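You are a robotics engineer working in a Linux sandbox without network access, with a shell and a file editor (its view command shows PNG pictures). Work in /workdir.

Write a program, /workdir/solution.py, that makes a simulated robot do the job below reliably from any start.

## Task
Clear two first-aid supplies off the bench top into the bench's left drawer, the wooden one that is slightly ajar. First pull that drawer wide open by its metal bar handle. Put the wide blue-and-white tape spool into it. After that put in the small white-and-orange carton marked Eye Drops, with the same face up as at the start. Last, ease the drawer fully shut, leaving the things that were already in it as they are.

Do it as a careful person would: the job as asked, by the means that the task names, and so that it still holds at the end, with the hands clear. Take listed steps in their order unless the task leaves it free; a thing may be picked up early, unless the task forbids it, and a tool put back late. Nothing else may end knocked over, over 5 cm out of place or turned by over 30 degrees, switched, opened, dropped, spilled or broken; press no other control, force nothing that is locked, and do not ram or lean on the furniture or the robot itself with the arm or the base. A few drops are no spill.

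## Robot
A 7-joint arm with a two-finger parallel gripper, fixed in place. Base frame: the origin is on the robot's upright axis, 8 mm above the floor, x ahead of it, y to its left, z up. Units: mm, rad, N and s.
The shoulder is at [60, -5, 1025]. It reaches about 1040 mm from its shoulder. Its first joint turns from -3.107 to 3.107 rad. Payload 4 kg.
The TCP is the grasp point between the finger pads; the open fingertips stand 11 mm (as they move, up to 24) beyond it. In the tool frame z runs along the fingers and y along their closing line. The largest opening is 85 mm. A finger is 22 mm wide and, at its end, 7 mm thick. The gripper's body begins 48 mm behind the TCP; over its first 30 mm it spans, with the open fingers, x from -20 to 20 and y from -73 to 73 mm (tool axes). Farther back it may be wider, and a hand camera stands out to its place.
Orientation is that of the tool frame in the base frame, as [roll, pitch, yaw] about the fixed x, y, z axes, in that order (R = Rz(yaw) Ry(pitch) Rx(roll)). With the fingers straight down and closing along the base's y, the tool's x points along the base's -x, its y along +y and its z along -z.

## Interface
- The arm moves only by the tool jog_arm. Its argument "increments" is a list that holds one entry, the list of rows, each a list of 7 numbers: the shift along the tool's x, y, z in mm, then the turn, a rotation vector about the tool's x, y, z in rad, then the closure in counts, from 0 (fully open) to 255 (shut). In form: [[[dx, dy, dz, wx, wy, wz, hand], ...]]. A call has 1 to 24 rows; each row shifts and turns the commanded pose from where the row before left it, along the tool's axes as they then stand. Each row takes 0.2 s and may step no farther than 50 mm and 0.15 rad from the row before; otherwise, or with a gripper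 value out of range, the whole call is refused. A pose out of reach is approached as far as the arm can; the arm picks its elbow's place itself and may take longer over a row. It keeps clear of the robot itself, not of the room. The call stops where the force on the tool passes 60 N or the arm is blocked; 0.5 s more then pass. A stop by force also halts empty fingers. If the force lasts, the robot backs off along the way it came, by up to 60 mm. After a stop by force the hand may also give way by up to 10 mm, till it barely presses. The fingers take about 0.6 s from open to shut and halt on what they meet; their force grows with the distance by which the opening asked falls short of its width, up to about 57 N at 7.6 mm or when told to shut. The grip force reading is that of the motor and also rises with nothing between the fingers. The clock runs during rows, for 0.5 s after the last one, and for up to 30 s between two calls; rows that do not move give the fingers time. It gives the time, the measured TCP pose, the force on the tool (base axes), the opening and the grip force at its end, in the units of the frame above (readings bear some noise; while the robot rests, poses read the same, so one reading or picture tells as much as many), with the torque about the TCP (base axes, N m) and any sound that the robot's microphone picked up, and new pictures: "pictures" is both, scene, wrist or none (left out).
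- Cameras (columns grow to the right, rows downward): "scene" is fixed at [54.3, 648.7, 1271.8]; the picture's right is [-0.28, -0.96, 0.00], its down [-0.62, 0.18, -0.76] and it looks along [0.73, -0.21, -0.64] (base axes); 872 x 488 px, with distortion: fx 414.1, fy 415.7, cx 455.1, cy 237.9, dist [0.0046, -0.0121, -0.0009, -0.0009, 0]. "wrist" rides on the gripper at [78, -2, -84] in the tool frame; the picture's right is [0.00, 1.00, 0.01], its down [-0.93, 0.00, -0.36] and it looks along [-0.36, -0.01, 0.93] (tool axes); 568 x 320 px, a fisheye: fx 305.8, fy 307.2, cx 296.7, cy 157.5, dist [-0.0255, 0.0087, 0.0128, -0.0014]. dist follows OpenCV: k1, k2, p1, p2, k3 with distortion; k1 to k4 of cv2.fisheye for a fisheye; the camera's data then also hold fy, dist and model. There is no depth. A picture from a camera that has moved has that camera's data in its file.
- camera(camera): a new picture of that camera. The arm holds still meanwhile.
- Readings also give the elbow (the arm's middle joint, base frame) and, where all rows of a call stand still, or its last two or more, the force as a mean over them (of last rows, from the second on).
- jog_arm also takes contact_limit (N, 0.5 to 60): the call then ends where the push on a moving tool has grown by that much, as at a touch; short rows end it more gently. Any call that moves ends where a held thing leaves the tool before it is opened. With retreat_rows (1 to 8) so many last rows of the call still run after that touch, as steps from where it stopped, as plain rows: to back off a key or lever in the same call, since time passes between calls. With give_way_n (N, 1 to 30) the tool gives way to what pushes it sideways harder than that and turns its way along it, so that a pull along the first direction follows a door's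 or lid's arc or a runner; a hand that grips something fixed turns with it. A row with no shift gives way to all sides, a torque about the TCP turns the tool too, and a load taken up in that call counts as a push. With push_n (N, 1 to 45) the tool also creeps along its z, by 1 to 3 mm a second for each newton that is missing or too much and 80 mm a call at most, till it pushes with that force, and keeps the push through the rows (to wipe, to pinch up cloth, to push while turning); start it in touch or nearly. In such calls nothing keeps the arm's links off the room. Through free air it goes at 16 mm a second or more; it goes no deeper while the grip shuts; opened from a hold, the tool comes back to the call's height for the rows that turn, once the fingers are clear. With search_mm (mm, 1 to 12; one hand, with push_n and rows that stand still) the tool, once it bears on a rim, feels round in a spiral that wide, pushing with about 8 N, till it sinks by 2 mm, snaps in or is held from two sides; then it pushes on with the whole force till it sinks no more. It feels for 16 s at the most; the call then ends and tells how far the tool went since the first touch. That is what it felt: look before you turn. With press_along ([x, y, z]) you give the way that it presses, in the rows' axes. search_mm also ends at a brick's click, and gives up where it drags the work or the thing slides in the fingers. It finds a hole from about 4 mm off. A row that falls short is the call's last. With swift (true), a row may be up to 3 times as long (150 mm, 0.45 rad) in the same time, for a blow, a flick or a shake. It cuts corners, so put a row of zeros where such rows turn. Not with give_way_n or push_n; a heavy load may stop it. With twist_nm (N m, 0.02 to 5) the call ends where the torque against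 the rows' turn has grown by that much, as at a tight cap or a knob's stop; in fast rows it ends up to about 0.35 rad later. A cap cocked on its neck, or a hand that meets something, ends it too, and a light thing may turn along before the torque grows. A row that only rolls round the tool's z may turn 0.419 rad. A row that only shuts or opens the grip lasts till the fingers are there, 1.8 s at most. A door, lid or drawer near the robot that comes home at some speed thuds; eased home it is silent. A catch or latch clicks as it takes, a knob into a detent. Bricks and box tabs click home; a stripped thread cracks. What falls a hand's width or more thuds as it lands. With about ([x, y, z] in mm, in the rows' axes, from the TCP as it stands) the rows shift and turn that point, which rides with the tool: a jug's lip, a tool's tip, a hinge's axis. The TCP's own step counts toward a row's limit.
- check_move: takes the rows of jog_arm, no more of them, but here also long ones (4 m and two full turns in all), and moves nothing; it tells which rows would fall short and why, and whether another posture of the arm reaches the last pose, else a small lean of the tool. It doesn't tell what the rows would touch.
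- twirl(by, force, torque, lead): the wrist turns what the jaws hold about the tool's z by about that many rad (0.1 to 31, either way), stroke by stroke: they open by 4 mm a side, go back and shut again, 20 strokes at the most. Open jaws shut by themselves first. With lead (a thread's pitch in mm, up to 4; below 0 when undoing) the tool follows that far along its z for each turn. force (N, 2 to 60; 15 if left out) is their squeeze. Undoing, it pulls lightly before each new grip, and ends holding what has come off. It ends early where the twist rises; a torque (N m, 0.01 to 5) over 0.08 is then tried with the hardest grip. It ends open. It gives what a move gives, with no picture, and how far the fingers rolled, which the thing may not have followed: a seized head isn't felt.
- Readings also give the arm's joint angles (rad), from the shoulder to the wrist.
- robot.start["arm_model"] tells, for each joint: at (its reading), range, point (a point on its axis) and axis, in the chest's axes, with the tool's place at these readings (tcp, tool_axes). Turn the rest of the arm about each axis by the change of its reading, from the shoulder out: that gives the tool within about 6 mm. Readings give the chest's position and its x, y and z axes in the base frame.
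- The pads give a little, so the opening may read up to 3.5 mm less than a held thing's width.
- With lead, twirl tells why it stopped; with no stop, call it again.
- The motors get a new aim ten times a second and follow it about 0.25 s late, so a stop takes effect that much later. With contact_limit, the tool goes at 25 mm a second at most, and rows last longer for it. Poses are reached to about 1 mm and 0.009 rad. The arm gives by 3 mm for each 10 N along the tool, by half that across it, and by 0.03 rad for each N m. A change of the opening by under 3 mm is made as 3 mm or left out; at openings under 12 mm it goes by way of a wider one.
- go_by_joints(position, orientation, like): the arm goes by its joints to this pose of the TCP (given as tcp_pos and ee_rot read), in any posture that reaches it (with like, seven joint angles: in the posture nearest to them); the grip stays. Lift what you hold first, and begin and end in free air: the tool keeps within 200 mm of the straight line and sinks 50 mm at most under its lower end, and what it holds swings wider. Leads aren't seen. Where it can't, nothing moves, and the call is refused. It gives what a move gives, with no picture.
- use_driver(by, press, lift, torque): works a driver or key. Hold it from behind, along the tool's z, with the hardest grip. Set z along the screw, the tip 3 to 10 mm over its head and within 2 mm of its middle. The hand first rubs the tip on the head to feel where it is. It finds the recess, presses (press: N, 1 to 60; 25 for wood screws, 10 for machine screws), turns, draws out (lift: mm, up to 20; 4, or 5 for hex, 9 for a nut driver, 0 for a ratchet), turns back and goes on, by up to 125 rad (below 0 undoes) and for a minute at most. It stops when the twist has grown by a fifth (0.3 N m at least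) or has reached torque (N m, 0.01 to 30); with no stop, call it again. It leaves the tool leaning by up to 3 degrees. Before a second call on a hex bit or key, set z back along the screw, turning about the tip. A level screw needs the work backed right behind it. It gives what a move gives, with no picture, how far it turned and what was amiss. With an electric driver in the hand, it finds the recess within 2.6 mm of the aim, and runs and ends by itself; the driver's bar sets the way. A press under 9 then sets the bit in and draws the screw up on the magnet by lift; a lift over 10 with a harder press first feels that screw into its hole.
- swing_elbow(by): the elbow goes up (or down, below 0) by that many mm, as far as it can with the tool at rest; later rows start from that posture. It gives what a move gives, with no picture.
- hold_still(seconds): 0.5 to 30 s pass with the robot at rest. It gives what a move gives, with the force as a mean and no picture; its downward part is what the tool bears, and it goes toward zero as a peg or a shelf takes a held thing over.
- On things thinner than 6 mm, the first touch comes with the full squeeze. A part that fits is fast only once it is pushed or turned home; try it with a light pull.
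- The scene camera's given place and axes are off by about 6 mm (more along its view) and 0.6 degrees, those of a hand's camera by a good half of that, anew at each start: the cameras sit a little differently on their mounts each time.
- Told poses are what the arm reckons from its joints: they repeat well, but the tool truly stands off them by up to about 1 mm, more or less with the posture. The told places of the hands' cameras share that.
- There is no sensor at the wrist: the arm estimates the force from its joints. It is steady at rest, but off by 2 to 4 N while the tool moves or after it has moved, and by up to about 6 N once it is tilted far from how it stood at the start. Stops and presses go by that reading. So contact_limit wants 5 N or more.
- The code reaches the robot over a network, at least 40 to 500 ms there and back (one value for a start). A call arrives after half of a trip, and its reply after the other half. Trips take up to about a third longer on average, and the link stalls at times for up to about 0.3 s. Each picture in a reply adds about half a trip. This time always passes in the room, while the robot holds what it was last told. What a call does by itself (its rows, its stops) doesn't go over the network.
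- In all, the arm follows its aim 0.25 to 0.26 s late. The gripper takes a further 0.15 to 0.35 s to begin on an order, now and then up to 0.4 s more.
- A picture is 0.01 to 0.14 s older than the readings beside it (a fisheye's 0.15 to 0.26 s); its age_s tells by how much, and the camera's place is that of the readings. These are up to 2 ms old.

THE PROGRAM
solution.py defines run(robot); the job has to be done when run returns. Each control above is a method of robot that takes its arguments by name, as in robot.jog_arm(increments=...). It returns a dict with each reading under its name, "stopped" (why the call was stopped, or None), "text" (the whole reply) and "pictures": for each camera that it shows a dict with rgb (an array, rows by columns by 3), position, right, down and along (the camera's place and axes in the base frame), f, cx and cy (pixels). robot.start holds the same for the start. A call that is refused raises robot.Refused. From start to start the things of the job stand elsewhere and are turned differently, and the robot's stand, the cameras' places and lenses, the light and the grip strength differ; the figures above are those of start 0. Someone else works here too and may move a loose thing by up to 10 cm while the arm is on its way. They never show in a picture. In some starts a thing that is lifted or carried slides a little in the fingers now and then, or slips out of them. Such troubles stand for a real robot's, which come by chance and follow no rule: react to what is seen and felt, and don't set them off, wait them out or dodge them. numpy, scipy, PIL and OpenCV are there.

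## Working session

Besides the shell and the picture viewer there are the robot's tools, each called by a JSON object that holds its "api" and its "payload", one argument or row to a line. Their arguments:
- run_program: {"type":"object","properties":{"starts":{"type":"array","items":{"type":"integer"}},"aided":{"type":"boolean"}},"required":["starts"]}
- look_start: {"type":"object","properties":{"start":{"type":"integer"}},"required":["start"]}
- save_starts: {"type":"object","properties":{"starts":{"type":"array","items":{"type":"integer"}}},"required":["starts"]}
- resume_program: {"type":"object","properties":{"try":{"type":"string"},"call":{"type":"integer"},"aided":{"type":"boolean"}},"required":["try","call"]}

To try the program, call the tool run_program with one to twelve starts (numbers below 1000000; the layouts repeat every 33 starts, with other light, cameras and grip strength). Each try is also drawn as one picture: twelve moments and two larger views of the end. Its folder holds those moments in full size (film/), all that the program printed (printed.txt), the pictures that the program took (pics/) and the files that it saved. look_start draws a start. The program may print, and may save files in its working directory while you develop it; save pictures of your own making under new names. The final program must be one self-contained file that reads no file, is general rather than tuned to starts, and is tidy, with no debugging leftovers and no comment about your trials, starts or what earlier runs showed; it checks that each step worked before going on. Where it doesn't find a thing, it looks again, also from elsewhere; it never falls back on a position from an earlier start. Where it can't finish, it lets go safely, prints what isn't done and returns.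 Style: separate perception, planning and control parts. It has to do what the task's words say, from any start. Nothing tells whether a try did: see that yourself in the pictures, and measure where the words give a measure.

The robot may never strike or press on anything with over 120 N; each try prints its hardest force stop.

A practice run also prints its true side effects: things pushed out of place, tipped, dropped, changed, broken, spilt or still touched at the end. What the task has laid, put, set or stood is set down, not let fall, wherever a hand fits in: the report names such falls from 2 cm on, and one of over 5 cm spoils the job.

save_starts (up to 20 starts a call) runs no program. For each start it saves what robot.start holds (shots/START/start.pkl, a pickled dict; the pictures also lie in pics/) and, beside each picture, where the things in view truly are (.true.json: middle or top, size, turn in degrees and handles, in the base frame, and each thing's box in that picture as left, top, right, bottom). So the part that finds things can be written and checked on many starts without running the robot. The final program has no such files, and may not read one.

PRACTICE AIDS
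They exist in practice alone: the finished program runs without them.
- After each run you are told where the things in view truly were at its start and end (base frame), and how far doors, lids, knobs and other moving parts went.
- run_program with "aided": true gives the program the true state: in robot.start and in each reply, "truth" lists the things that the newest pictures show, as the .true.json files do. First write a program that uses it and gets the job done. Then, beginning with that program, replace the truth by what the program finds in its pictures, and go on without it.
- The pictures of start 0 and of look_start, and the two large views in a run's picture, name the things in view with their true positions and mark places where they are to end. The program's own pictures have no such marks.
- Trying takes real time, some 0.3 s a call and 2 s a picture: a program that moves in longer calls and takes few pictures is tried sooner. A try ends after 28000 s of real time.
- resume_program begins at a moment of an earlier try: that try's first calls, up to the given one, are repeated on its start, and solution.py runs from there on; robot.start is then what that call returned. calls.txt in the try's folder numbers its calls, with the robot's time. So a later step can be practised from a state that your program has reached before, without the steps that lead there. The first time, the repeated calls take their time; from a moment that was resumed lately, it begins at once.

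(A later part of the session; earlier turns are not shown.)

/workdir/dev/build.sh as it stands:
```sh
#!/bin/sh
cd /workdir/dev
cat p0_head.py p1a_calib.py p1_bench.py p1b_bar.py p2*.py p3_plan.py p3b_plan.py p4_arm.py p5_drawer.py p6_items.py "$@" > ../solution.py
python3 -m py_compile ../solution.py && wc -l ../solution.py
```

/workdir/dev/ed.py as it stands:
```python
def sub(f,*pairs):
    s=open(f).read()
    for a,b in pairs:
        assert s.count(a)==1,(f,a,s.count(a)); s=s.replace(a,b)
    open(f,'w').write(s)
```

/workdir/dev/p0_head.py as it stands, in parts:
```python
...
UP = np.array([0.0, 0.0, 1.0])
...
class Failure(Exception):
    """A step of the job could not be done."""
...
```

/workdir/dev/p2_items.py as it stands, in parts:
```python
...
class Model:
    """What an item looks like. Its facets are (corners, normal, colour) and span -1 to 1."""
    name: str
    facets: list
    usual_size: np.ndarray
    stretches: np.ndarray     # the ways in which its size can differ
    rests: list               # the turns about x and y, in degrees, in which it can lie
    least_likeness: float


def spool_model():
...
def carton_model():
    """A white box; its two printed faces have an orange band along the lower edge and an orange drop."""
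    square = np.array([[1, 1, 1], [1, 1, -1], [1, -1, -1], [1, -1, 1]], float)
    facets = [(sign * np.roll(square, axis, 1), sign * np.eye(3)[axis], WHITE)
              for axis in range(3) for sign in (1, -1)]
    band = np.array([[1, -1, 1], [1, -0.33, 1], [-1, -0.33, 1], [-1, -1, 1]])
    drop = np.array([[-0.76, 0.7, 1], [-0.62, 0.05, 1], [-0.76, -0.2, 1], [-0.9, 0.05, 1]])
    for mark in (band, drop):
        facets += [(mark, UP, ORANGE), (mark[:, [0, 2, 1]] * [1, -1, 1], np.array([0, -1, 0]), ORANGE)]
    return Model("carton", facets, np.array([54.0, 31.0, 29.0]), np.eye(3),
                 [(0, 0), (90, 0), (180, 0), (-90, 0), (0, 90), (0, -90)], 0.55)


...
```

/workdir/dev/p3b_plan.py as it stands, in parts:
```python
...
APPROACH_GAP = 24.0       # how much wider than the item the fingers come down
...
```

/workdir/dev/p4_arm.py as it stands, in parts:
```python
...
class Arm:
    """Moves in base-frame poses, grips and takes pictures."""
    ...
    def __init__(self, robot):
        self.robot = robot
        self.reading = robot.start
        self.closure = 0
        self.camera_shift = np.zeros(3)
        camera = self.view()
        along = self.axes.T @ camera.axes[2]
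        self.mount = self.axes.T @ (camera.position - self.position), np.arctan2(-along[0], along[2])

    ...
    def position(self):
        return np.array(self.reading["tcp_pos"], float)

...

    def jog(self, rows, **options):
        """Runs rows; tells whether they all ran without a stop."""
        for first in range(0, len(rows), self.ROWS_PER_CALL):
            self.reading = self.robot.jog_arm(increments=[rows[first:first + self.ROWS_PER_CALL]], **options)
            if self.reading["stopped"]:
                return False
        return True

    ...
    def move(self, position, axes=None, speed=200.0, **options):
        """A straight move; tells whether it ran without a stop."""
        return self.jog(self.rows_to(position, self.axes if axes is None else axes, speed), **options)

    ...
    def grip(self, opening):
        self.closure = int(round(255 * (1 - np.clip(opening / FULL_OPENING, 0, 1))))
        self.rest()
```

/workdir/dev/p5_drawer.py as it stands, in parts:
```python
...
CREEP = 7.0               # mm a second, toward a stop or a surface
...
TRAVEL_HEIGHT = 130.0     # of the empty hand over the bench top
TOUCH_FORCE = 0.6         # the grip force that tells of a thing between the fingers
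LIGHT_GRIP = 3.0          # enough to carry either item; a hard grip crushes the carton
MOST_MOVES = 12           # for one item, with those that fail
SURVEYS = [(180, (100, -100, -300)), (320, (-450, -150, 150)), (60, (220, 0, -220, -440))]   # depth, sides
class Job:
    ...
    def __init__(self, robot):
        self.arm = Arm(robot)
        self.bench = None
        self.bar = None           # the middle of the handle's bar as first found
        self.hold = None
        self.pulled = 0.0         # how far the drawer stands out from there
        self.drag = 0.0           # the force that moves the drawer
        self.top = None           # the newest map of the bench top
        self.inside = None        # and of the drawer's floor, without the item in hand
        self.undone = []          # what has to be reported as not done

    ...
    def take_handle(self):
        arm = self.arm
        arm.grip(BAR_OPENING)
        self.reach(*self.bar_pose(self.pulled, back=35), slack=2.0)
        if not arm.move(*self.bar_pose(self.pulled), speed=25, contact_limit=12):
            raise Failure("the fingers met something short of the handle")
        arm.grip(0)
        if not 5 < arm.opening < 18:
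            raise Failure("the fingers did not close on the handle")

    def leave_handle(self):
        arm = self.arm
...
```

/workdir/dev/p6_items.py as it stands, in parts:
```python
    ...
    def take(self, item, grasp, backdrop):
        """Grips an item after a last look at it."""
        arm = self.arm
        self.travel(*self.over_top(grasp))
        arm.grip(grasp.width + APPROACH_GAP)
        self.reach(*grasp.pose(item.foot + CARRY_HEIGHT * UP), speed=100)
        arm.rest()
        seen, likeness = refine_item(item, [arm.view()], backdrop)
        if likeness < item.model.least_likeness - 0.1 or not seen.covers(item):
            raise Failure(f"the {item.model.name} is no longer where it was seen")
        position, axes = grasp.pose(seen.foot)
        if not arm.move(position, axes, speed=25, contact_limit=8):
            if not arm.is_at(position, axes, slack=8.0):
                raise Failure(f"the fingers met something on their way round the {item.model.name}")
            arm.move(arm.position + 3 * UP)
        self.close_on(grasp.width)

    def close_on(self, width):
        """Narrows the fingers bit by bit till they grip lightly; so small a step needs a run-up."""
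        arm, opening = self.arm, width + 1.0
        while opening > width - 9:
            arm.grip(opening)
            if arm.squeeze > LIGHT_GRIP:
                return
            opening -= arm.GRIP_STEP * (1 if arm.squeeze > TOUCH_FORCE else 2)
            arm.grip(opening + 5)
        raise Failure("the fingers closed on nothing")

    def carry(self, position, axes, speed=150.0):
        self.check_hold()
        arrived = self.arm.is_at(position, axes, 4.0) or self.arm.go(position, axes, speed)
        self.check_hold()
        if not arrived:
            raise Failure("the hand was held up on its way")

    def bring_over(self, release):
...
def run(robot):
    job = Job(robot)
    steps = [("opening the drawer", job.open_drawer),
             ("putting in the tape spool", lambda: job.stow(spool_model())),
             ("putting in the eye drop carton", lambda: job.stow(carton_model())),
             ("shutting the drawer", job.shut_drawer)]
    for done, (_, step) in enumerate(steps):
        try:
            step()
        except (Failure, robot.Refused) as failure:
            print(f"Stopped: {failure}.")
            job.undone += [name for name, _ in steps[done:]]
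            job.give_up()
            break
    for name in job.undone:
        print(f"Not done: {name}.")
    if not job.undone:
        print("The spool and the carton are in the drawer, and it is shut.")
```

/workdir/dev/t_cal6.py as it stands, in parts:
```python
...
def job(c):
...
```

```bash
cd /workdir/dev; cat > t_td.py <<'E'
import glob,re,sys
for f in sorted(sum([glob.glob('/workdir/runs/%s*/trace.txt'%p) for p in sys.argv[1:]],[])):
    L=open(f).read().split('\n'); o=[]
    W=lambda l:(lambda m:m and (float(m.group(1)),float(m.group(2))))(re.search(r' w ([\d.]+) ([\d.]+) q',l))
    Z=lambda l:float(re.search(r', ([\d.]+)\] F',l).group(1))
    for i,l in enumerate(L):
        if l.startswith('<< plan_grasp'): name=l.split('item=')[1].split()[0]; lean=float(re.search(r'lean=\(?([-\d.e]+)',l).group(1))
        if "'contact_limit': 6" in l and "'contact_limit': 8" in L[i-1]:
            k=i+("'contact_limit': 6" in L[i+1])
            o.append('%s l%.0f %.0f>%.0f dz%.1f'%(name[0],lean*57.3,W(L[i-1])[1],W(L[k])[1],Z(L[k])-Z(L[i-1])+16))
    print(f.split('/')[-2],' | '.join(o))
E
python3 t_td.py 054 052 048
```

```text
048_start23 s l28 18>18 dz0.5 | c l20 14>18 dz2.6
048_start52 s l4 20>20 dz2.8 | c l0 8>8 dz-0.1
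048_start59 s l32 19>19 dz-1.5 | c l4 18>17 dz6.4
048_start61 s l8 24>24 dz-3.5 | c l16 16>16 dz-3.4
048_start66 s l20 22>21 dz-4.5 | c l0 16>16 dz-3.8
048_start75 s l24 19>19 dz-1.6 | c l20 8>8 dz-1.5
048_start76 s l0 19>19 dz-3.4 | c l4 13>14 dz-3.8
048_start77 s l28 34>34 dz-1.9 | c l0 30>30 dz-0.5 | c l-30 6>7 dz5.0 | c l0 28>28 dz-1.6
048_start78 s l0 20>20 dz-0.7 | c l16 16>15 dz0.1
048_start79 s l8 17>17 dz-1.3 | c l16 17>17 dz-2.0
052_start76 
052_start77 s l24 34>34 dz-2.3 | c l0 21>22 dz-1.1
052_start80 s l48 19>20 dz1.2 | s l0 20>19 dz-2.5 | c l0 21>21 dz-2.5
052_start81 s l0 25>25 dz-2.9 | c l0 22>22 dz-2.4
052_start82 s l0 19>18 dz-0.1 | c l20 11>12 dz1.1
052_start83 s l20 15>16 dz1.6 | c l0 21>21 dz0.2
052_start84 s l20 18>18 dz0.2 | c l12 17>16 dz-1.5
052_start85 s l4 16>17 dz-2.9 | c l0 17>17 dz-2.4
052_start86 s l0 27>28 dz0.6 | c l12 15>16 dz0.4
052_start87 s l20 36>36 dz-2.7 | c l8 19>19 dz-2.9
052_start88 s l56 31>32 dz0.6 | s l0 27>26 dz-2.5 | c l0 16>16 dz-2.5
052_start89 s l32 39>38 dz2.9 | c l20 26>25 dz3.2
054_start63 s l12 4>3 dz-3.3 | c l4 4>4 dz1.3
054_start66 s l20 5>52 dz-5.8 | c l4 4>3 dz-6.2
054_start68 s l0 20>20 dz-1.7 | c l8 3>3 dz-6.8
054_start71 s l32 25>24 dz-0.7 | c l0 4>4 dz-0.5
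054_start75 s l24 3>3 dz-2.4 | c l28 4>4 dz-0.5
054_start76 s l0 18>18 dz-2.9 | c l4 5>4 dz-3.1
054_start77 s l24 6>5 dz1.3 | c l0 5>5 dz1.1
054_start80 s l48 5>6 dz-0.6 | s l0 5>5 dz-2.2 | c l4 3>3 dz-2.8
054_start88 s l56 6>6 dz-0.2 | s l0 6>22 dz-2.0 | c l0 6>6 dz-2.6
054_start89 s l32 7>6 dz4.0 | c l20 4>4 dz1.8
```

```bash
cd /workdir/dev; cat > x_law3.py <<'E'


def run(robot):
    A=Arm(robot)
    W=A.opening-APPROACH_GAP; P=A.position; R=A.axes
    for rep in range(10):
        out=[]; opening=W+0.5+rep%2/3
        A.grip(W+8); A.move(P+R[:,1]*(rep%3-1)*1.5,R,speed=25)
        while opening>W-9:
            A.grip(opening)
            if A.squeeze>0.3: out.append('%d:%.1f'%(A.closure,A.squeeze))
            if A.squeeze>3 or A.reading['stopped']: break
            opening -= A.GRIP_STEP * (1 if out else 2)
            A.grip(opening+5)
        A.move(P+16*UP,R,speed=80); out.append('up %.1f'%A.squeeze)
        A.move(P-25*UP,R,CREEP,contact_limit=6); out.append('down %.1f dz%.1f'%(A.squeeze,A.position[2]-P[2]))
        print(*out,'CRACK' if 'crack' in A.reading['text'] else '')
    for rep in range(8):
        A.grip(W+8); A.move(P+R[:,1]*(rep%3-1)*1.5,R,speed=25)
        for opening in W + np.arange(0.5+rep%2/3, -8.0, -2 / 3):
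            A.grip(opening)
            felt, touched = A.opening, A.squeeze > 1.2
            c=A.closure
            A.grip(felt + 4)
            if touched: break
        A.grip(felt-3.7); print('deep',c,A.closure,A.squeeze,'CRACK' if 'crack' in A.reading['text'] else '',end=' | ')
    A.grip(W+10)
E
./build.sh x_law3.py; for s in 77 85 89 83 82 87; do t=$(grep -B1 '>> close_on' ../runs/052_start$s/trace.txt | grep -o ' t [0-9.]* ' | sed -n 2p | tr -d ' t'); echo $s $(grep " $t s" ../runs/052_start$s/calls.txt); done
```

```text
1658 ../solution.py
77 184 303.2 s jog_arm
85 186 285.7 s jog_arm
89 177 275.9 s jog_arm
83 174 249.0 s jog_arm
82 179 248.9 s jog_arm
87 177 238.1 s jog_arm
```

{"api": "resume_program", "payload": {
  "try": "052_start77",
  "call": 184,
  "aided": true
}}

```text
start 77: the program ran to its end; ended at 720 s after 278 calls; force stops 0; side effects: eye drops broken; the hand isn't clear of eye drops; picture: runs/055_start77/film.png
truly, at the start (base frame, mm): left bench drawer middle [828.0, 169.0, 598.0], slid to 38.7 (shut 0.0, open 319.0); tape spool middle [900.0, 9.0, 743.0], turned 101.0 degrees; eye drop carton middle [633.0, 1.0, 745.0], turned 86.0 degrees; sponge middle [482.0, -469.0, 744.0]; right bench drawer middle [419.0, -330.0, 598.0], slid to 0.0 (shut 0.0, open 319.0)
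truly, at the end (base frame, mm): left bench drawer middle [622.0, 359.0, 598.0], slid to 319.2 (shut 0.0, open 319.0); tape spool middle [524.0, 214.0, 582.0], turned 73.0 degrees; left drawer of the bench top [662.0, 323.0, 569.0], turned -133.0 degrees; eye drop carton middle [632.0, 2.0, 745.0], turned 86.0 degrees; bite gel tube middle [544.0, 122.0, 574.0], turned -137.0 degrees; tube cap middle [520.0, 147.0, 579.0], turned -137.0 degrees; box of plasters middle [639.0, 211.0, 582.0], turned -147.0 degrees; antiseptic cream tube middle [438.0, 220.0, 574.0], turned -130.0 degrees; burn gel carton middle [687.0, 304.0, 584.0], turned -105.0 degrees; tube cap middle [411.0, 243.0, 579.0], turned -130.0 degrees; nose drop carton middle [642.0, 352.0, 584.0], turned -102.0 degrees; box of plasters middle [469.0, 315.0, 582.0], turned -143.0 degrees; narrow tablet strip middle [833.0, 315.0, 571.0], turned 13.0 degrees; right bench drawer middle [419.0, -330.0, 598.0], slid to 0.0 (shut 0.0, open 319.0); plaster pack middle [1058.0, 30.0, 735.0], turned -150.0 degrees; tablet strip middle [1062.0, 21.0, 744.0], turned -150.0 degrees
truly, parts that move: left bench drawer slides from 0 (shut) to 319 (open) mm: 38.7 at the start, 38.7 to 319.2 on the way, 319.2 at the end; right bench drawer slides from 0 (shut) to 319 (open) mm: 0 at the start, 0 to 0 on the way, 0 at the end
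166:2.1 167:0.7 168:4.0 up 3.8 down 4.4 dz0.2 
167:2.6 168:4.5 up 5.0 down 5.2 dz-0.2 
166:2.6 167:1.4 168:3.9 up 4.6 down 4.1 dz-0.5 
167:2.3 168:4.5 up 4.9 down 4.4 dz0.0 
166:2.4 167:1.1 168:4.3 up 4.6 down 3.9 dz0.0 
167:2.0 168:5.0 up 5.3 down 5.3 dz-0.3 
166:1.7 167:0.7 168:4.9 up 4.2 down 4.4 dz-0.2 
167:1.9 168:5.4 up 4.6 down 4.7 dz-0.1 
168:2.0 169:4.6 up 5.2 down 4.9 dz10.0 
165:0.4 166:3.4 up 3.1 down 2.9 dz-0.1 
deep 168 178 20.4  | deep 169 180 21.9  | deep 176 185 25.0  | deep 177 185 21.6 CRACK | deep 178 187 26.0  | deep 177 187 25.3  | deep 178 187 26.1  | deep 177 187 27.3  |
```

```bash
cd /workdir/dev; sed -i 's/if A.squeeze>3 or/if A.squeeze>0.04*FULL or/; s/range(10)/range(8)/; s/for rep in range(8):\n        A.grip(W+8)/X/' x_law3.py; (echo "FULL=57"; cat x_law3.py) > x_t.py; ./build.sh x_t.py; for r in 044_start69 044_start68 043_start63; do t=$(grep -B1 '>> close_on' ../runs/$r/trace.txt | grep -o ' t [0-9.]* ' | tail -1 | tr -d ' t'); echo $r $(grep " $t s" ../runs/$r/calls.txt); done
```

```text
1659 ../solution.py
044_start69 232 375.3 s jog_arm
044_start68 226 296.7 s jog_arm
043_start63 227 312.3 s jog_arm
```

{"api": "resume_program", "payload": {
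  "try": "052_start85",
  "call": 186,
  "aided": true
}}

```text
start 85: the program ran to its end; ended at 566 s after 198 calls; force stops 0; side effects: the hand isn't clear of eye drops; picture: runs/056_start85/film.png
truly, at the start (base frame, mm): left bench drawer middle [895.0, 83.0, 589.0], slid to 42.7 (shut 0.0, open 353.0); tape spool middle [747.0, -225.0, 729.0], turned -93.0 degrees; eye drop carton middle [633.0, -123.0, 731.0], turned 51.0 degrees
truly, at the end (base frame, mm): left bench drawer middle [661.0, 286.0, 589.0], slid to 352.5 (shut 0.0, open 353.0); tape spool middle [620.0, 203.0, 573.0], turned -55.0 degrees; left drawer of the bench top [706.0, 247.0, 561.0], turned -131.0 degrees; eye drop carton middle [632.0, -123.0, 731.0], turned 51.0 degrees; bite gel tube middle [583.0, 21.0, 567.0], turned -135.0 degrees; tube cap middle [555.0, 49.0, 572.0], turned -135.0 degrees; box of plasters middle [712.0, 113.0, 573.0], turned -80.0 degrees; antiseptic cream tube middle [462.0, 127.0, 567.0], turned -128.0 degrees; tube cap middle [431.0, 151.0, 572.0], turned -128.0 degrees; box of plasters middle [519.0, 215.0, 573.0], turned -84.0 degrees; burn gel carton middle [748.0, 221.0, 575.0], turned -171.0 degrees; right bench drawer middle [461.0, -481.0, 589.0], slid to 0.0 (shut 0.0, open 353.0); nose drop carton middle [663.0, 273.0, 575.0], turned -96.0 degrees
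truly, parts that move: left bench drawer slides from 0 (shut) to 353 (open) mm: 42.7 at the start, 42.7 to 352.5 on the way, 352.5 at the end; right bench drawer slides from 0 (shut) to 353 (open) mm: 0 at the start, 0 to 0 on the way, 0 at the end
161:1.0 162:0.6 163:3.5 up 3.0 down 3.7 dz-1.7 
158:0.4 161:1.6 162:0.8 163:3.2 up 3.2 down 3.4 dz-3.6 
161:1.7 162:0.7 163:3.3 up 3.7 down 3.9 dz-0.8 
162:1.0 163:3.6 up 3.5 down 4.0 dz-3.1 
161:1.4 162:1.0 163:3.8 up 3.5 down 3.9 dz-1.4 
162:1.6 163:3.9 up 4.0 down 4.2 dz-3.3 
161:1.5 162:0.6 163:3.1 up 3.1 down 3.4 dz-0.4 
162:1.6 163:3.7 up 3.5 down 3.7 dz-3.2 
deep 161 171 11.5  | deep 164 173 16.9  | deep 161 171 11.4  | deep 164 173 16.1  | deep 161 171 12.1  | deep 164 173 16.8  | deep 163 173 17.1  | deep 162 171 11.3  |
```

```bash
cd /workdir/dev; python3 - <<'E'
from ed import sub
s=open('p6_items.py').read(); a=s.index('    def close_on'); b=s.index('    def carry')
sub('p6_items.py',(s[a:b],'''    def close_on(self, width):
        """Narrows the fingers bit by bit till they just hold the item; so small a step needs a run-up."""
        arm, opening = self.arm, width + 1.5
        while opening > width - 9:
            arm.grip(opening)
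            if arm.squeeze > max(LIGHT_GRIP * self.strength, 1.5 * TOUCH_FORCE):
                return
            opening -= arm.GRIP_STEP * (1 if arm.squeeze > TOUCH_FORCE else 2)
            arm.grip(opening + 5)
        raise Failure("the fingers closed on nothing")

    def firm_up(self):
        """Takes the held item anew with a firm grip."""
        width = self.arm.opening
        self.arm.grip(width + 4)
        self.arm.grip(width - FIRM_DEPTH)

'''),('''        self.close_on(grasp.width)
''','''        self.close_on(grasp.width)
        if not item.model.fragile or self.strength < CRUSHING_STRENGTH:
            self.firm_up()
'''),('''    for name in job.undone:
''','''    if job.arm.heard_crack:
        job.undone.append("keeping everything whole; a crack was heard")
    for name in job.undone:
'''))
s=open('p5_drawer.py').read(); a=s.index('TOUCH_FORCE ='); b=s.index('MOST_MOVES =')
sub('p5_drawer.py',(s[a:b],'''TOUCH_FORCE = 0.8         # the grip force that tells of a thing between the fingers
LIGHT_GRIP = 0.04         # the share of the gripper's strength that just holds an item
FIRM_DEPTH = 3.7          # a firm grip asks for an opening this far under the item's width
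CRUSHING_STRENGTH = 45.0  # from here on, the gripper's firm grip may crush a fragile item
'''),("        self.top = None ","        self.strength = 0.0       # the gripper's full force, as felt on the handle\n        self.top = None "),
('''did not close on the handle")
''','''did not close on the handle")
        self.strength = arm.squeeze
'''))
sub('p4_arm.py',("        self.closure = 0\n","        self.closure = 0\n        self.heard_crack = False\n"),
('''**options)
            if self.reading["stopped"]:''','''**options)
            self.heard_crack |= "crack" in self.reading["text"]
            if self.reading["stopped"]:'''))
sub('p2_items.py',("    least_likeness: float\n","    least_likeness: float\n    fragile: bool = False\n"),("(0, -90)], 0.55)","(0, -90)], 0.55, fragile=True)"))
E
./build.sh hooks.py
```

```text
1714 ../solution.py
```

{"api": "run_program", "payload": {
  "starts": [90,91,92,93,94,95,96,97,98,99,100,101],
  "aided": true
}}

```text
start 90: the program ran to its end; ended at 424 s after 246 calls; force stops 0; side effects: none; picture: runs/057_start90/film.png
truly, at the start (base frame, mm): left bench drawer middle [799.0, 352.0, 557.0], slid to 38.9 (shut 0.0, open 321.0); tape spool middle [721.0, 101.0, 690.0], turned -150.0 degrees; eye drop carton middle [848.0, 148.0, 693.0], turned 31.0 degrees; right bench drawer middle [764.0, -295.0, 557.0], slid to 0.0 (shut 0.0, open 321.0); sponge middle [880.0, -394.0, 692.0]
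truly, at the end (base frame, mm): left bench drawer middle [837.0, 348.0, 557.0], slid to 0.0 (shut 0.0, open 321.0)
truly, parts that move: left bench drawer slides from 0 (shut) to 321 (open) mm: 38.9 at the start, -0 to 321 on the way, 0 at the end; right bench drawer slides from 0 (shut) to 321 (open) mm: 0 at the start, 0 to 0 on the way, 0 at the end
The spool and the carton are in the drawer, and it is shut.

start 91: the program ran to its end; ended at 442 s after 322 calls; force stops 0; side effects: none; picture: runs/057_start91/film.png
truly, at the start (base frame, mm): left bench drawer middle [866.0, -280.0, 616.0], slid to 38.2 (shut 0.0, open 315.0); tape spool middle [692.0, -484.0, 763.0], turned 7.0 degrees; eye drop carton middle [762.0, -297.0, 764.0], turned 95.0 degrees
truly, at the end (base frame, mm): left bench drawer middle [893.0, -307.0, 616.0], slid to 0.0 (shut 0.0, open 315.0)
truly, parts that move: left bench drawer slides from 0 (shut) to 315 (open) mm: 38.2 at the start, -0 to 315.2 on the way, 0 at the end; right bench drawer slides from 0 (shut) to 315 (open) mm: 0 at the start, 0 to 0 on the way, 0 at the end
Trying again: the item slipped out of the fingers.
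Trying again: the carton is no longer where it was seen.
The spool and the carton are in the drawer, and it is shut.

start 92: the program ran to its end; ended at 425 s after 279 calls; force stops 0; side effects: none; picture: runs/057_start92/film.png
truly, at the start (base frame, mm): left bench drawer middle [296.0, -783.0, 575.0], slid to 36.9 (shut 0.0, open 305.0); tape spool middle [83.0, -876.0, 712.0], turned -178.0 degrees; eye drop carton middle [38.0, -716.0, 713.0], turned 48.0 degrees
truly, at the end (base frame, mm): left bench drawer middle [292.0, -819.0, 575.0], slid to -0.0 (shut 0.0, open 305.0)
truly, parts that move: left bench drawer slides from 0 (shut) to 305 (open) mm: 36.9 at the start, -0 to 304.5 on the way, -0 at the end; right bench drawer slides from 0 (shut) to 305 (open) mm: 0 at the start, 0 to 0 on the way, 0 at the end
Trying again: the carton is no longer where it was seen.
The spool and the carton are in the drawer, and it is shut.

start 93: the program ran to its end; ended at 390 s after 241 calls; force stops 0; side effects: none; picture: runs/057_start93/film.png
truly, at the start (base frame, mm): left bench drawer middle [917.0, -151.0, 599.0], slid to 37.3 (shut 0.0, open 307.0); tape spool middle [828.0, -219.0, 743.0], turned -109.0 degrees; eye drop carton middle [770.0, -301.0, 745.0], turned 58.0 degrees
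truly, at the end (base frame, mm): left bench drawer middle [940.0, -180.0, 599.0], slid to 0.0 (shut 0.0, open 307.0)
truly, parts that move: left bench drawer slides from 0 (shut) to 307 (open) mm: 37.3 at the start, -0 to 307.4 on the way, 0 at the end; right bench drawer slides from 0 (shut) to 307 (open) mm: 0 at the start, 0 to 0 on the way, 0 at the end
The spool and the carton are in the drawer, and it is shut.

start 94: the program ran to its end; ended at 415 s after 244 calls; force stops 0; side effects: none; picture: runs/057_start94/film.png
truly, at the start (base frame, mm): left bench drawer middle [880.0, -10.0, 632.0], slid to 41.5 (shut 0.0, open 343.0); tape spool middle [776.0, -110.0, 786.0], turned 29.0 degrees; eye drop carton middle [826.0, -168.0, 788.0], turned -108.0 degrees
truly, at the end (base frame, mm): left bench drawer middle [912.0, -36.0, 632.0], slid to -0.0 (shut 0.0, open 343.0)
truly, parts that move: left bench drawer slides from 0 (shut) to 343 (open) mm: 41.5 at the start, -0 to 342.7 on the way, -0 at the end
The spool and the carton are in the drawer, and it is shut.

start 95: the program ran to its end; ended at 409 s after 281 calls; force stops 0; side effects: none; picture: runs/057_start95/film.png
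truly, at the start (base frame, mm): left bench drawer middle [364.0, -763.0, 669.0], slid to 42.4 (shut 0.0, open 350.0); tape spool middle [346.0, -656.0, 828.0], turned 43.0 degrees; eye drop carton middle [214.0, -750.0, 830.0], turned -149.0 degrees
truly, at the end (base frame, mm): left bench drawer middle [362.0, -806.0, 669.0], slid to -0.0 (shut 0.0, open 350.0)
truly, parts that move: left bench drawer slides from 0 (shut) to 350 (open) mm: 42.4 at the start, -0 to 350.1 on the way, -0 at the end
Trying again: the carton is no longer where it was seen.
The spool and the carton are in the drawer, and it is shut.

start 96: the program ran to its end; ended at 369 s after 248 calls; force stops 0; side effects: none; picture: runs/057_start96/film.png
truly, at the start (base frame, mm): left bench drawer middle [378.0, 726.0, 519.0], slid to 37.5 (shut 0.0, open 309.0); tape spool middle [479.0, 640.0, 644.0], turned 37.0 degrees; eye drop carton middle [410.0, 628.0, 646.0], turned 35.0 degrees
truly, at the end (base frame, mm): left bench drawer middle [407.0, 749.0, 519.0], slid to 0.0 (shut 0.0, open 309.0)
truly, parts that move: left bench drawer slides from 0 (shut) to 309 (open) mm: 37.5 at the start, -0 to 309.3 on the way, 0 at the end; right bench drawer slides from 0 (shut) to 309 (open) mm: 0 at the start, 0 to 0 on the way, 0 at the end
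The spool and the carton are in the drawer, and it is shut.

start 97: the program ran to its end; ended at 409 s after 246 calls; force stops 0; side effects: none; picture: runs/057_start97/film.png
truly, at the start (base frame, mm): left bench drawer middle [906.0, 2.0, 583.0], slid to 42.4 (shut 0.0, open 350.0); tape spool middle [845.0, -226.0, 723.0], turned 138.0 degrees; eye drop carton middle [834.0, -48.0, 725.0], turned -117.0 degrees
truly, at the end (base frame, mm): left bench drawer middle [937.0, -26.0, 583.0], slid to 0.0 (shut 0.0, open 350.0)
truly, parts that move: left bench drawer slides from 0 (shut) to 350 (open) mm: 42.4 at the start, -0 to 349.7 on the way, 0 at the end; right bench drawer slides from 0 (shut) to 350 (open) mm: 0 at the start, 0 to 0 on the way, 0 at the end
The spool and the carton are in the drawer, and it is shut.

start 98: the program ran to its end; ended at 385 s after 246 calls; force stops 0; side effects: none; picture: runs/057_start98/film.png
truly, at the start (base frame, mm): left bench drawer middle [857.0, -158.0, 534.0], slid to 38.7 (shut 0.0, open 319.0); tape spool middle [789.0, -334.0, 663.0], turned 49.0 degrees; eye drop carton middle [761.0, -214.0, 664.0], turned 74.0 degrees
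truly, at the end (base frame, mm): left bench drawer middle [885.0, -184.0, 534.0], slid to -0.0 (shut 0.0, open 319.0)
truly, parts that move: left bench drawer slides from 0 (shut) to 319 (open) mm: 38.7 at the start, -0 to 319 on the way, -0 at the end; right bench drawer slides from 0 (shut) to 319 (open) mm: 0 at the start, 0 to 0 on the way, 0 at the end
The spool and the carton are in the drawer, and it is shut.

start 99: the program ran to its end; ended at 381 s after 244 calls; force stops 0; side effects: none; picture: runs/057_start99/film.png
truly, at the start (base frame, mm): left bench drawer middle [784.0, 359.0, 591.0], slid to 37.5 (shut 0.0, open 309.0); tape spool middle [717.0, 484.0, 734.0], turned -112.0 degrees; eye drop carton middle [781.0, 95.0, 736.0], turned -146.0 degrees
truly, at the end (base frame, mm): left bench drawer middle [822.0, 358.0, 591.0], slid to 0.0 (shut 0.0, open 309.0)
truly, parts that move: left bench drawer slides from 0 (shut) to 309 (open) mm: 37.5 at the start, -0 to 309.5 on the way, 0 at the end; right bench drawer slides from 0 (shut) to 309 (open) mm: 0 at the start, 0 to 0 on the way, 0 at the end
The spool and the carton are in the drawer, and it is shut.

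start 100: the program ran to its end; ended at 480 s after 305 calls; force stops 0; side effects: none; picture: runs/057_start100/film.png
truly, at the start (base frame, mm): left bench drawer middle [884.0, 3.0, 524.0], slid to 37.3 (shut 0.0, open 308.0); tape spool middle [859.0, -252.0, 650.0], turned 55.0 degrees; eye drop carton middle [733.0, -101.0, 651.0], turned -24.0 degrees; right bench drawer middle [514.0, -497.0, 524.0], slid to 0.0 (shut 0.0, open 308.0)
truly, at the end (base frame, mm): left bench drawer middle [912.0, -21.0, 524.0], slid to 0.0 (shut 0.0, open 308.0)
truly, parts that move: left bench drawer slides from 0 (shut) to 308 (open) mm: 37.3 at the start, -0 to 307.8 on the way, 0 at the end; right bench drawer slides from 0 (shut) to 308 (open) mm: 0 at the start, 0 to 0 on the way, 0 at the end
The spool and the carton are in the drawer, and it is shut.

start 101: the program ran to its end; ended at 461 s after 246 calls; force stops 0; side effects: none; picture: runs/057_start101/film.png
truly, at the start (base frame, mm): left bench drawer middle [866.0, -305.0, 617.0], slid to 42.6 (shut 0.0, open 351.0); tape spool middle [685.0, -298.0, 764.0], turned 102.0 degrees; eye drop carton middle [594.0, -491.0, 767.0], turned 41.0 degrees
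truly, at the end (base frame, mm): left bench drawer middle [897.0, -334.0, 617.0], slid to -0.0 (shut 0.0, open 351.0)
truly, parts that move: left bench drawer slides from 0 (shut) to 351 (open) mm: 42.6 at the start, -0 to 351.4 on the way, -0 at the end; right bench drawer slides from 0 (shut) to 351 (open) mm: 0 at the start, 0 to 0 on the way, 0 at the end
The spool and the carton are in the drawer, and it is shut.
```

```bash
cd /workdir/dev; python3 rep.py 057 | cut -c1-520; python3 t_hold.py 057 | grep carton; python3 t_td.py 057; grep -h heard ../runs/057*/trace.txt | sed 's/q \[[^]]*\]//' | cut -c1-200; grep -c 'camera_shift' ../runs/057*/trace.txt | grep -v ':1'
```

```text
057_start90 | lean0 m22 sq1.8 slid1/tilt0 | lean20 m26 sq1.4 slid0/tilt0 shut-1.5 shut1.1 END:t tilt0->0 dz-148 END:e tilt0->0 dz-148
057_start91 | lean20 m24 sq3.1 slid0/tilt0 | lean12 m21 sq1.9 [stopped in row 4: the held thing left the tool @241.2] [FAIL carry the item slipped out of the fingers] [FAIL move_item the item slipped out of the fingers] lean16 m21 [FAIL take the carton is no longer where it was seen] lean24 m14 sq2.1 slid1/tilt0 shut-0.9 shut0.0 END:t tilt0->0 dz-163 END:e tilt0->0 dz-163
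057_start92 | lean32 m17 sq1.8 slid1/tilt1 | lean4 m17 [FAIL take the carton is no longer where it was seen] lean20 m16 sq1.8 slid1/tilt0 shut0.9 shut1.8 END:t tilt0->0 dz-152 END:e tilt0->0 dz-152
057_start93 | lean20 m14 sq3.5 slid0/tilt0 | lean12 m25 [!! go_by_joints it found no way there; nothing moved] sq3.1 slid0/tilt1 shut-3.3 shut0.5 END:t tilt0->0 dz-159 END:e tilt0->0 dz-159
057_start94 | lean8 m16 sq3.6 slid1/tilt0 | lean16 m16 sq2.8 slid1/tilt0 shut1.5 shut3.4 END:t tilt0->0 dz-172 END:e tilt0->0 dz-172
057_start95 | lean8 m27 sq1.9 slid1/tilt0 | lean16 m19 [FAIL take the carton is no longer where it was seen] lean28 m16 sq2.3 slid1/tilt0 shut-0.2 shut0.9 END:t tilt0->0 dz-177 END:e tilt0->0 dz-177
057_start96 | lean12 m18 sq2.4 slid0/tilt0 | lean4 m15 sq3.0 slid1/tilt0 [!! go_by_joints it found no way there; nothing moved] shut-1.5 shut2.1 END:t tilt0->0 dz-139 END:e tilt0->0 dz-139
057_start97 | lean20 m17 sq6.8 slid1/tilt1 | lean16 m22 sq4.9 slid1/tilt0 shut0.1 shut1.8 END:t tilt0->0 dz-155 END:e tilt0->0 dz-156
057_start98 | lean20 m22 sq5.0 slid1/tilt1 | lean4 m25 sq3.4 slid0/tilt0 shut-2.8 shut1.3 END:t tilt0->0 dz-142 END:e tilt0->0 dz-143
057_start99 | lean20 m23 sq4.3 slid1/tilt0 | lean4 m14 sq4.0 slid1/tilt0 shut-1.5 shut0.0 END:t tilt0->0 dz-160 END:e tilt0->0 dz-160
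057_start100 | lean24 m84 sq4.3 slid1/tilt0 lean0 m14 sq5.5 slid1/tilt0 | lean0 m14 sq4.3 slid1/tilt1 shut-1.7 shut0.4 END:t tilt0->0 dz-138 END:e tilt0->0 dz-139
057_start101 | lean0 m29 sq4.3 slid1/tilt0 | lean4 m27 sq6.0 slid1/tilt0 shut-2.9 shut-3.9 END:t tilt0->0 dz-164 END:e tilt0->0 dz-164
057_start100 76 carton lean0 4.3 4.3 (t1) 4.5 (t1) 4.1 (t1) 4.0 (t1) 4.1 4.3
057_start101 95 carton lean4 6.0 5.7 (t1) 6.8 (t0) 6.1 (t0) 5.5 (t0) 5.8 5.9
057_start90 21 carton lean20 1.4 0.0 7.2 7.6 (t0) 7.9 (t0) 6.9 (t0) 7.3 (t0) 7.2 6.8
057_start91 35 carton lean12 1.9 0.1 12.0 0.0!
057_start91 35 carton lean24 2.1 0.2 10.1 9.8 (t0) 9.4 (t1) 9.3 (t0) 9.8 (t0) 9.2 9.2
057_start92 29 carton lean20 1.8 0.0 10.7 11.2 (t0) 10.4 (t0) 10.3 (t0) 10.6 (t0) 11.2 10.8
057_start93 46 carton lean12 3.1 3.2 (t1) 3.1 2.9 2.9 3.0 3.2
057_start94 46 carton lean16 2.8 2.5 (t0) 1.7 (t0) 2.6 (t0) 1.8 (t0) 2.7 1.6
057_start95 44 carton lean28 2.3 0.0 11.9 11.6 (t1) 11.5 (t1) 11.5 (t0) 11.8 (t0) 12.0 11.7
057_start96 48 carton lean4 3.0 3.2 (t0) 2.8 (t0) 3.1 (t0) 3.2 (t0) 2.8 2.9
057_start97 94 carton lean16 4.9 5.8 (t0) 4.8 (t1) 5.0 (t0) 4.9 (t0) 5.1 5.3
057_start98 69 carton lean4 3.4 3.6 (t0) 2.9 (t0) 3.5 (t0) 3.3 (t0) 3.1 3.5
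057_start99 78 carton lean4 4.0 4.2 (t0) 3.7 (t0) 4.0 (t0) 3.9 (t0) 4.2 4.3
057_start100 s l24 22>22 dz-0.2 | s l0 29>28 dz-2.4 | c l0 4>4 dz-2.2
057_start101 s l0 33>34 dz-1.4 | c l4 6>6 dz-0.1
057_start90 s l0 5>4 dz-6.7 | c l20 7>7 dz-2.8
057_start91 s l20 20>21 dz-2.2 | c l24 9>9 dz-1.6
057_start92 s l32 19>18 dz-0.1 | c l20 11>11 dz-0.4
057_start93 s l20 17>17 dz1.3 | c l12 3>3 dz0.3
057_start94 s l8 17>17 dz-1.8 | c l16 3>2 dz-2.2
057_start95 s l8 16>16 dz-1.1 | c l28 12>12 dz-0.1
057_start96 s l12 16>16 dz-2.7 | c l4 3>3 dz-1.9
057_start97 s l20 48>47 dz-1.1 | c l16 5>5 dz-5.8
057_start98 s l20 20>20 dz-0.7 | c l4 3>4 dz-2.7
057_start99 s l20 19>19 dz-4.7 | c l4 4>4 dz-7.4
```

```bash
cd /workdir/dev; sed -i 's/^CRUSHING_STRENGTH = 45.0/CRUSHING_STRENGTH = 52.0/' p5_drawer.py; grep -A60 'left the tool' ../runs/057_start91/trace.txt | grep 'refine\|fit_item\|FAIL\|HELD' | cut -c1-200; python3 - <<'E'
import pickle
L=pickle.load(open('/workdir/runs/057_start91/log.pkl','rb')); last=None
for i,l in enumerate(L):
    for t in l['truth'] or []:
        if t['name']=='eye drop carton' and t['centre']!=last: print(i,l['tag'],t['centre'],t['tilt'],t.get('turn')); last=t['centre']
E
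./build.sh; cd ..; awk 'length>120{print FILENAME": "FNR": "length}' solution.py; python3 -m pyflakes solution.py 2>&1 | head; python3 - <<'E'
import ast,re
s=open('/workdir/solution.py').read(); t=ast.parse(s); names=set()
for n in ast.walk(t):
    if isinstance(n,(ast.FunctionDef,ast.ClassDef)): names.add(n.name)
    if isinstance(n,ast.Name) and isinstance(n.ctx,ast.Store): names.add(n.id)
    if isinstance(n,ast.Attribute) and isinstance(n.ctx,ast.Store): names.add(n.attr)
    if isinstance(n,ast.alias): names.add(n.asname or n.name)
print([n for n in names if len(re.findall(r'\b%s\b'%n,s))<2])
print(re.findall(r'.*(?:truth|open\(|pickle|\bstart \d|trial).*',s))
E
```

```text
<< FAIL carry the item slipped out of the fingers
<< FAIL move_item the item slipped out of the fingers
   refine carton foot[ 764.3 -296.4  748.6] up[0 0 1] yaw94 size[49.2 28.8 29.8] top[0 0 1] like 0.83
   refine carton foot[ 764.  -296.6  748.6] up[ 0 -1  0] yaw94 size[49.2 29.2 30.9] top[0 0 1] like 0.75
<< fit_item carton foot[ 764.3 -296.4 748.6] up[0 0 1] yaw94 size[49.2 28.8 29.8] top[0 0 1]
   refine carton foot[ 744.8 -300.4  748.6] up[0 0 1] yaw127 size[49.2 28.8 29.8] top[0 0 1] like 0.12
<< FAIL take the carton is no longer where it was seen
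<< FAIL move_item the carton is no longer where it was seen
0  [762.0, -297.0, 764.0] 0 None
40 held [763.0, -297.0, 764.0] 0 None
47 take [831.0, -307.0, 764.0] 0 None
55 held [832.0, -307.0, 814.0] 0 None
56 held [720.0, -211.0, 814.0] 1 None
57 held [607.0, -106.0, 815.0] 0 None
58 held [606.0, -107.0, 651.0] 0 None
59 map_drawer [606.0, -107.0, 601.0] 0 None
64 sight_bar [831.0, -328.0, 601.0] 0 None
1648 ../solution.py
python3.13: No module named pyflakes
[]
['    def outlines(trial):', '        return view.project((pads - trial) @ axes.T + tcp)', '        shift = optimize.least_squares(lambda trial: (outlines(trial) - found).ravel(), shift).x']
```

```bash
cd /workdir/dev; sed -i 's/\btrial\b/guess/g' p1a_calib.py; ./build.sh; cd ..; python3 -c "import solution; print('ok')"; grep -n "hooks\|truth\|pickle" solution.py; ls runs | tail -3; md5sum solution.py
```

```text
1648 ../solution.py
ok
057_start97
057_start98
057_start99
ebb5fd8b49a4737ead2c42dfcf0358da  solution.py
```

{"api": "run_program", "payload": {
  "starts": [102,103,104,105,106,107,108,109,110,111,112,113]
}}

```text
start 102: the program ran to its end; ended at 337 s after 235 calls; force stops 0; side effects: none; picture: runs/058_start102/film.png
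truly, at the start (base frame, mm): left bench drawer middle [345.0, 760.0, 544.0], slid to 38.0 (shut 0.0, open 313.0); tape spool middle [323.0, 806.0, 674.0], turned 143.0 degrees; eye drop carton middle [483.0, 727.0, 675.0], turned -18.0 degrees
truly, at the end (base frame, mm): left bench drawer middle [347.0, 797.0, 544.0], slid to -0.0 (shut 0.0, open 313.0)
truly, parts that move: left bench drawer slides from 0 (shut) to 313 (open) mm: 38 at the start, -0 to 313.4 on the way, -0 at the end
The spool and the carton are in the drawer, and it is shut.

start 103: the program ran to its end; ended at 474 s after 271 calls; force stops 0; side effects: none; picture: runs/058_start103/film.png
truly, at the start (base frame, mm): left bench drawer middle [786.0, 336.0, 572.0], slid to 37.7 (shut 0.0, open 311.0); tape spool middle [693.0, 100.0, 711.0], turned -154.0 degrees; eye drop carton middle [779.0, 88.0, 712.0], turned -157.0 degrees
truly, at the end (base frame, mm): left bench drawer middle [824.0, 338.0, 572.0], slid to -0.0 (shut 0.0, open 311.0)
truly, parts that move: left bench drawer slides from 0 (shut) to 311 (open) mm: 37.7 at the start, -0 to 310.7 on the way, -0 at the end; right bench drawer slides from 0 (shut) to 311 (open) mm: 0 at the start, 0 to 0 on the way, 0 at the end
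Trying again: the carton is no longer where it was seen.
The spool and the carton are in the drawer, and it is shut.

start 104: the program ran to its end; ended at 466 s after 296 calls; force stops 0; side effects: none; picture: runs/058_start104/film.png
truly, at the start (base frame, mm): left bench drawer middle [850.0, -89.0, 530.0], slid to 37.8 (shut 0.0, open 312.0); tape spool middle [932.0, 39.0, 659.0], turned -71.0 degrees; eye drop carton middle [893.0, -172.0, 662.0], turned 108.0 degrees; tablet strip middle [802.0, 322.0, 651.0], turned 51.0 degrees
truly, at the end (base frame, mm): left bench drawer middle [875.0, -61.0, 530.0], slid to 0.0 (shut 0.0, open 312.0)
truly, parts that move: left bench drawer slides from 0 (shut) to 312 (open) mm: 37.8 at the start, -0 to 312.2 on the way, 0 at the end
The spool and the carton are in the drawer, and it is shut.

start 105: the program ran to its end; ended at 398 s after 234 calls; force stops 0; side effects: none; picture: runs/058_start105/film.png
truly, at the start (base frame, mm): left bench drawer middle [684.0, 461.0, 609.0], slid to 38.7 (shut 0.0, open 319.0); tape spool middle [566.0, 214.0, 757.0], turned -126.0 degrees; eye drop carton middle [712.0, 380.0, 759.0], turned -115.0 degrees
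truly, at the end (base frame, mm): left bench drawer middle [723.0, 462.0, 609.0], slid to -0.0 (shut 0.0, open 319.0)
truly, parts that move: left bench drawer slides from 0 (shut) to 319 (open) mm: 38.7 at the start, 0 to 319.2 on the way, -0 at the end; right bench drawer slides from 0 (shut) to 319 (open) mm: 0 at the start, 0 to 0 on the way, 0 at the end
The spool and the carton are in the drawer, and it is shut.

start 106: the program ran to its end; ended at 386 s after 236 calls; force stops 0; side effects: none; picture: runs/058_start106/film.png
truly, at the start (base frame, mm): left bench drawer middle [414.0, -650.0, 604.0], slid to 42.2 (shut 0.0, open 348.0); tape spool middle [425.0, -764.0, 748.0], turned 141.0 degrees; eye drop carton middle [362.0, -732.0, 750.0], turned 9.0 degrees
truly, at the end (base frame, mm): left bench drawer middle [416.0, -693.0, 604.0], slid to 0.0 (shut 0.0, open 348.0)
truly, parts that move: left bench drawer slides from 0 (shut) to 348 (open) mm: 42.2 at the start, -0 to 348.1 on the way, 0 at the end
The spool and the carton are in the drawer, and it is shut.

start 107: the program ran to its end; ended at 348 s after 238 calls; force stops 0; side effects: none; picture: runs/058_start107/film.png
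truly, at the start (base frame, mm): left bench drawer middle [886.0, 62.0, 619.0], slid to 42.9 (shut 0.0, open 354.0); tape spool middle [816.0, -261.0, 768.0], turned 151.0 degrees; eye drop carton middle [738.0, -24.0, 770.0], turned -92.0 degrees; right bench drawer middle [434.0, -491.0, 619.0], slid to 0.0 (shut 0.0, open 354.0)
truly, at the end (base frame, mm): left bench drawer middle [918.0, 33.0, 619.0], slid to -0.0 (shut 0.0, open 354.0)
truly, parts that move: left bench drawer slides from 0 (shut) to 354 (open) mm: 42.9 at the start, -0 to 354 on the way, -0 at the end; right bench drawer slides from 0 (shut) to 354 (open) mm: 0 at the start, 0 to 0 on the way, 0 at the end
The spool and the carton are in the drawer, and it is shut.

start 108: the program ran to its end; ended at 429 s after 240 calls; force stops 0; side effects: none; picture: runs/058_start108/film.png
truly, at the start (base frame, mm): left bench drawer middle [878.0, -207.0, 656.0], slid to 41.6 (shut 0.0, open 343.0); tape spool middle [875.0, -147.0, 815.0], turned -150.0 degrees; eye drop carton middle [753.0, -435.0, 816.0], turned 131.0 degrees
truly, at the end (base frame, mm): left bench drawer middle [907.0, -236.0, 656.0], slid to 0.0 (shut 0.0, open 343.0)
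truly, parts that move: left bench drawer slides from 0 (shut) to 343 (open) mm: 41.6 at the start, -0 to 343 on the way, 0 at the end; right bench drawer slides from 0 (shut) to 343 (open) mm: 0 at the start, 0 to 0 on the way, 0 at the end
The spool and the carton are in the drawer, and it is shut.

start 109: the program ran to its end; ended at 414 s after 237 calls; force stops 0; side effects: none; picture: runs/058_start109/film.png
truly, at the start (base frame, mm): left bench drawer middle [713.0, 399.0, 531.0], slid to 37.6 (shut 0.0, open 310.0); tape spool middle [660.0, 149.0, 661.0], turned 144.0 degrees; eye drop carton middle [712.0, 283.0, 661.0], turned -123.0 degrees
truly, at the end (base frame, mm): left bench drawer middle [750.0, 395.0, 531.0], slid to 0.0 (shut 0.0, open 310.0)
truly, parts that move: left bench drawer slides from 0 (shut) to 310 (open) mm: 37.6 at the start, -0 to 310 on the way, 0 at the end; right bench drawer slides from 0 (shut) to 310 (open) mm: 0 at the start, 0 to 0 on the way, 0 at the end
The spool and the carton are in the drawer, and it is shut.

start 110: the program ran to its end; ended at 391 s after 239 calls; force stops 0; side effects: none; picture: runs/058_start110/film.png
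truly, at the start (base frame, mm): left bench drawer middle [828.0, 168.0, 598.0], slid to 38.7 (shut 0.0, open 319.0); tape spool middle [900.0, 9.0, 743.0], turned 101.0 degrees; eye drop carton middle [633.0, 1.0, 745.0], turned 86.0 degrees; sponge middle [482.0, -469.0, 744.0]
truly, at the end (base frame, mm): left bench drawer middle [857.0, 142.0, 598.0], slid to 0.0 (shut 0.0, open 319.0)
truly, parts that move: left bench drawer slides from 0 (shut) to 319 (open) mm: 38.7 at the start, 0 to 319.2 on the way, 0 at the end; right bench drawer slides from 0 (shut) to 319 (open) mm: 0 at the start, 0 to 0 on the way, 0 at the end
The spool and the carton are in the drawer, and it is shut.

start 111: the program ran to its end; ended at 366 s after 242 calls; force stops 0; side effects: none; picture: runs/058_start111/film.png
truly, at the start (base frame, mm): left bench drawer middle [851.0, 31.0, 584.0], slid to 41.5 (shut 0.0, open 342.0); tape spool middle [632.0, -78.0, 726.0], turned -73.0 degrees; eye drop carton middle [841.0, -58.0, 728.0], turned 64.0 degrees
truly, at the end (base frame, mm): left bench drawer middle [878.0, 0.0, 584.0], slid to -0.0 (shut 0.0, open 342.0)
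truly, parts that move: left bench drawer slides from 0 (shut) to 342 (open) mm: 41.5 at the start, -0 to 342 on the way, -0 at the end; right bench drawer slides from 0 (shut) to 342 (open) mm: 0 at the start, 0 to 0 on the way, 0 at the end
The spool and the carton are in the drawer, and it is shut.

start 112: the program ran to its end; ended at 408 s after 240 calls; force stops 0; side effects: none; picture: runs/058_start112/film.png
truly, at the start (base frame, mm): left bench drawer middle [837.0, -60.0, 577.0], slid to 41.6 (shut 0.0, open 343.0); tape spool middle [793.0, 40.0, 718.0], turned -22.0 degrees; eye drop carton middle [830.0, -95.0, 720.0], turned 152.0 degrees
truly, at the end (base frame, mm): left bench drawer middle [869.0, -87.0, 577.0], slid to 0.0 (shut 0.0, open 343.0)
truly, parts that move: left bench drawer slides from 0 (shut) to 343 (open) mm: 41.6 at the start, -0 to 342.9 on the way, 0 at the end
The spool and the carton are in the drawer, and it is shut.

start 113: the program ran to its end; ended at 420 s after 297 calls; force stops 0; side effects: none; picture: runs/058_start113/film.png
truly, at the start (base frame, mm): left bench drawer middle [750.0, 426.0, 630.0], slid to 41.5 (shut 0.0, open 342.0); tape spool middle [885.0, 448.0, 781.0], turned 130.0 degrees; eye drop carton middle [736.0, 197.0, 783.0], turned -21.0 degrees
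truly, at the end (base frame, mm): left bench drawer middle [792.0, 426.0, 630.0], slid to -0.0 (shut 0.0, open 342.0)
truly, parts that move: left bench drawer slides from 0 (shut) to 342 (open) mm: 41.5 at the start, -0 to 342.4 on the way, -0 at the end; right bench drawer slides from 0 (shut) to 342 (open) mm: 0 at the start, 0 to 0 on the way, 0 at the end
The spool and the carton are in the drawer, and it is shut.
```

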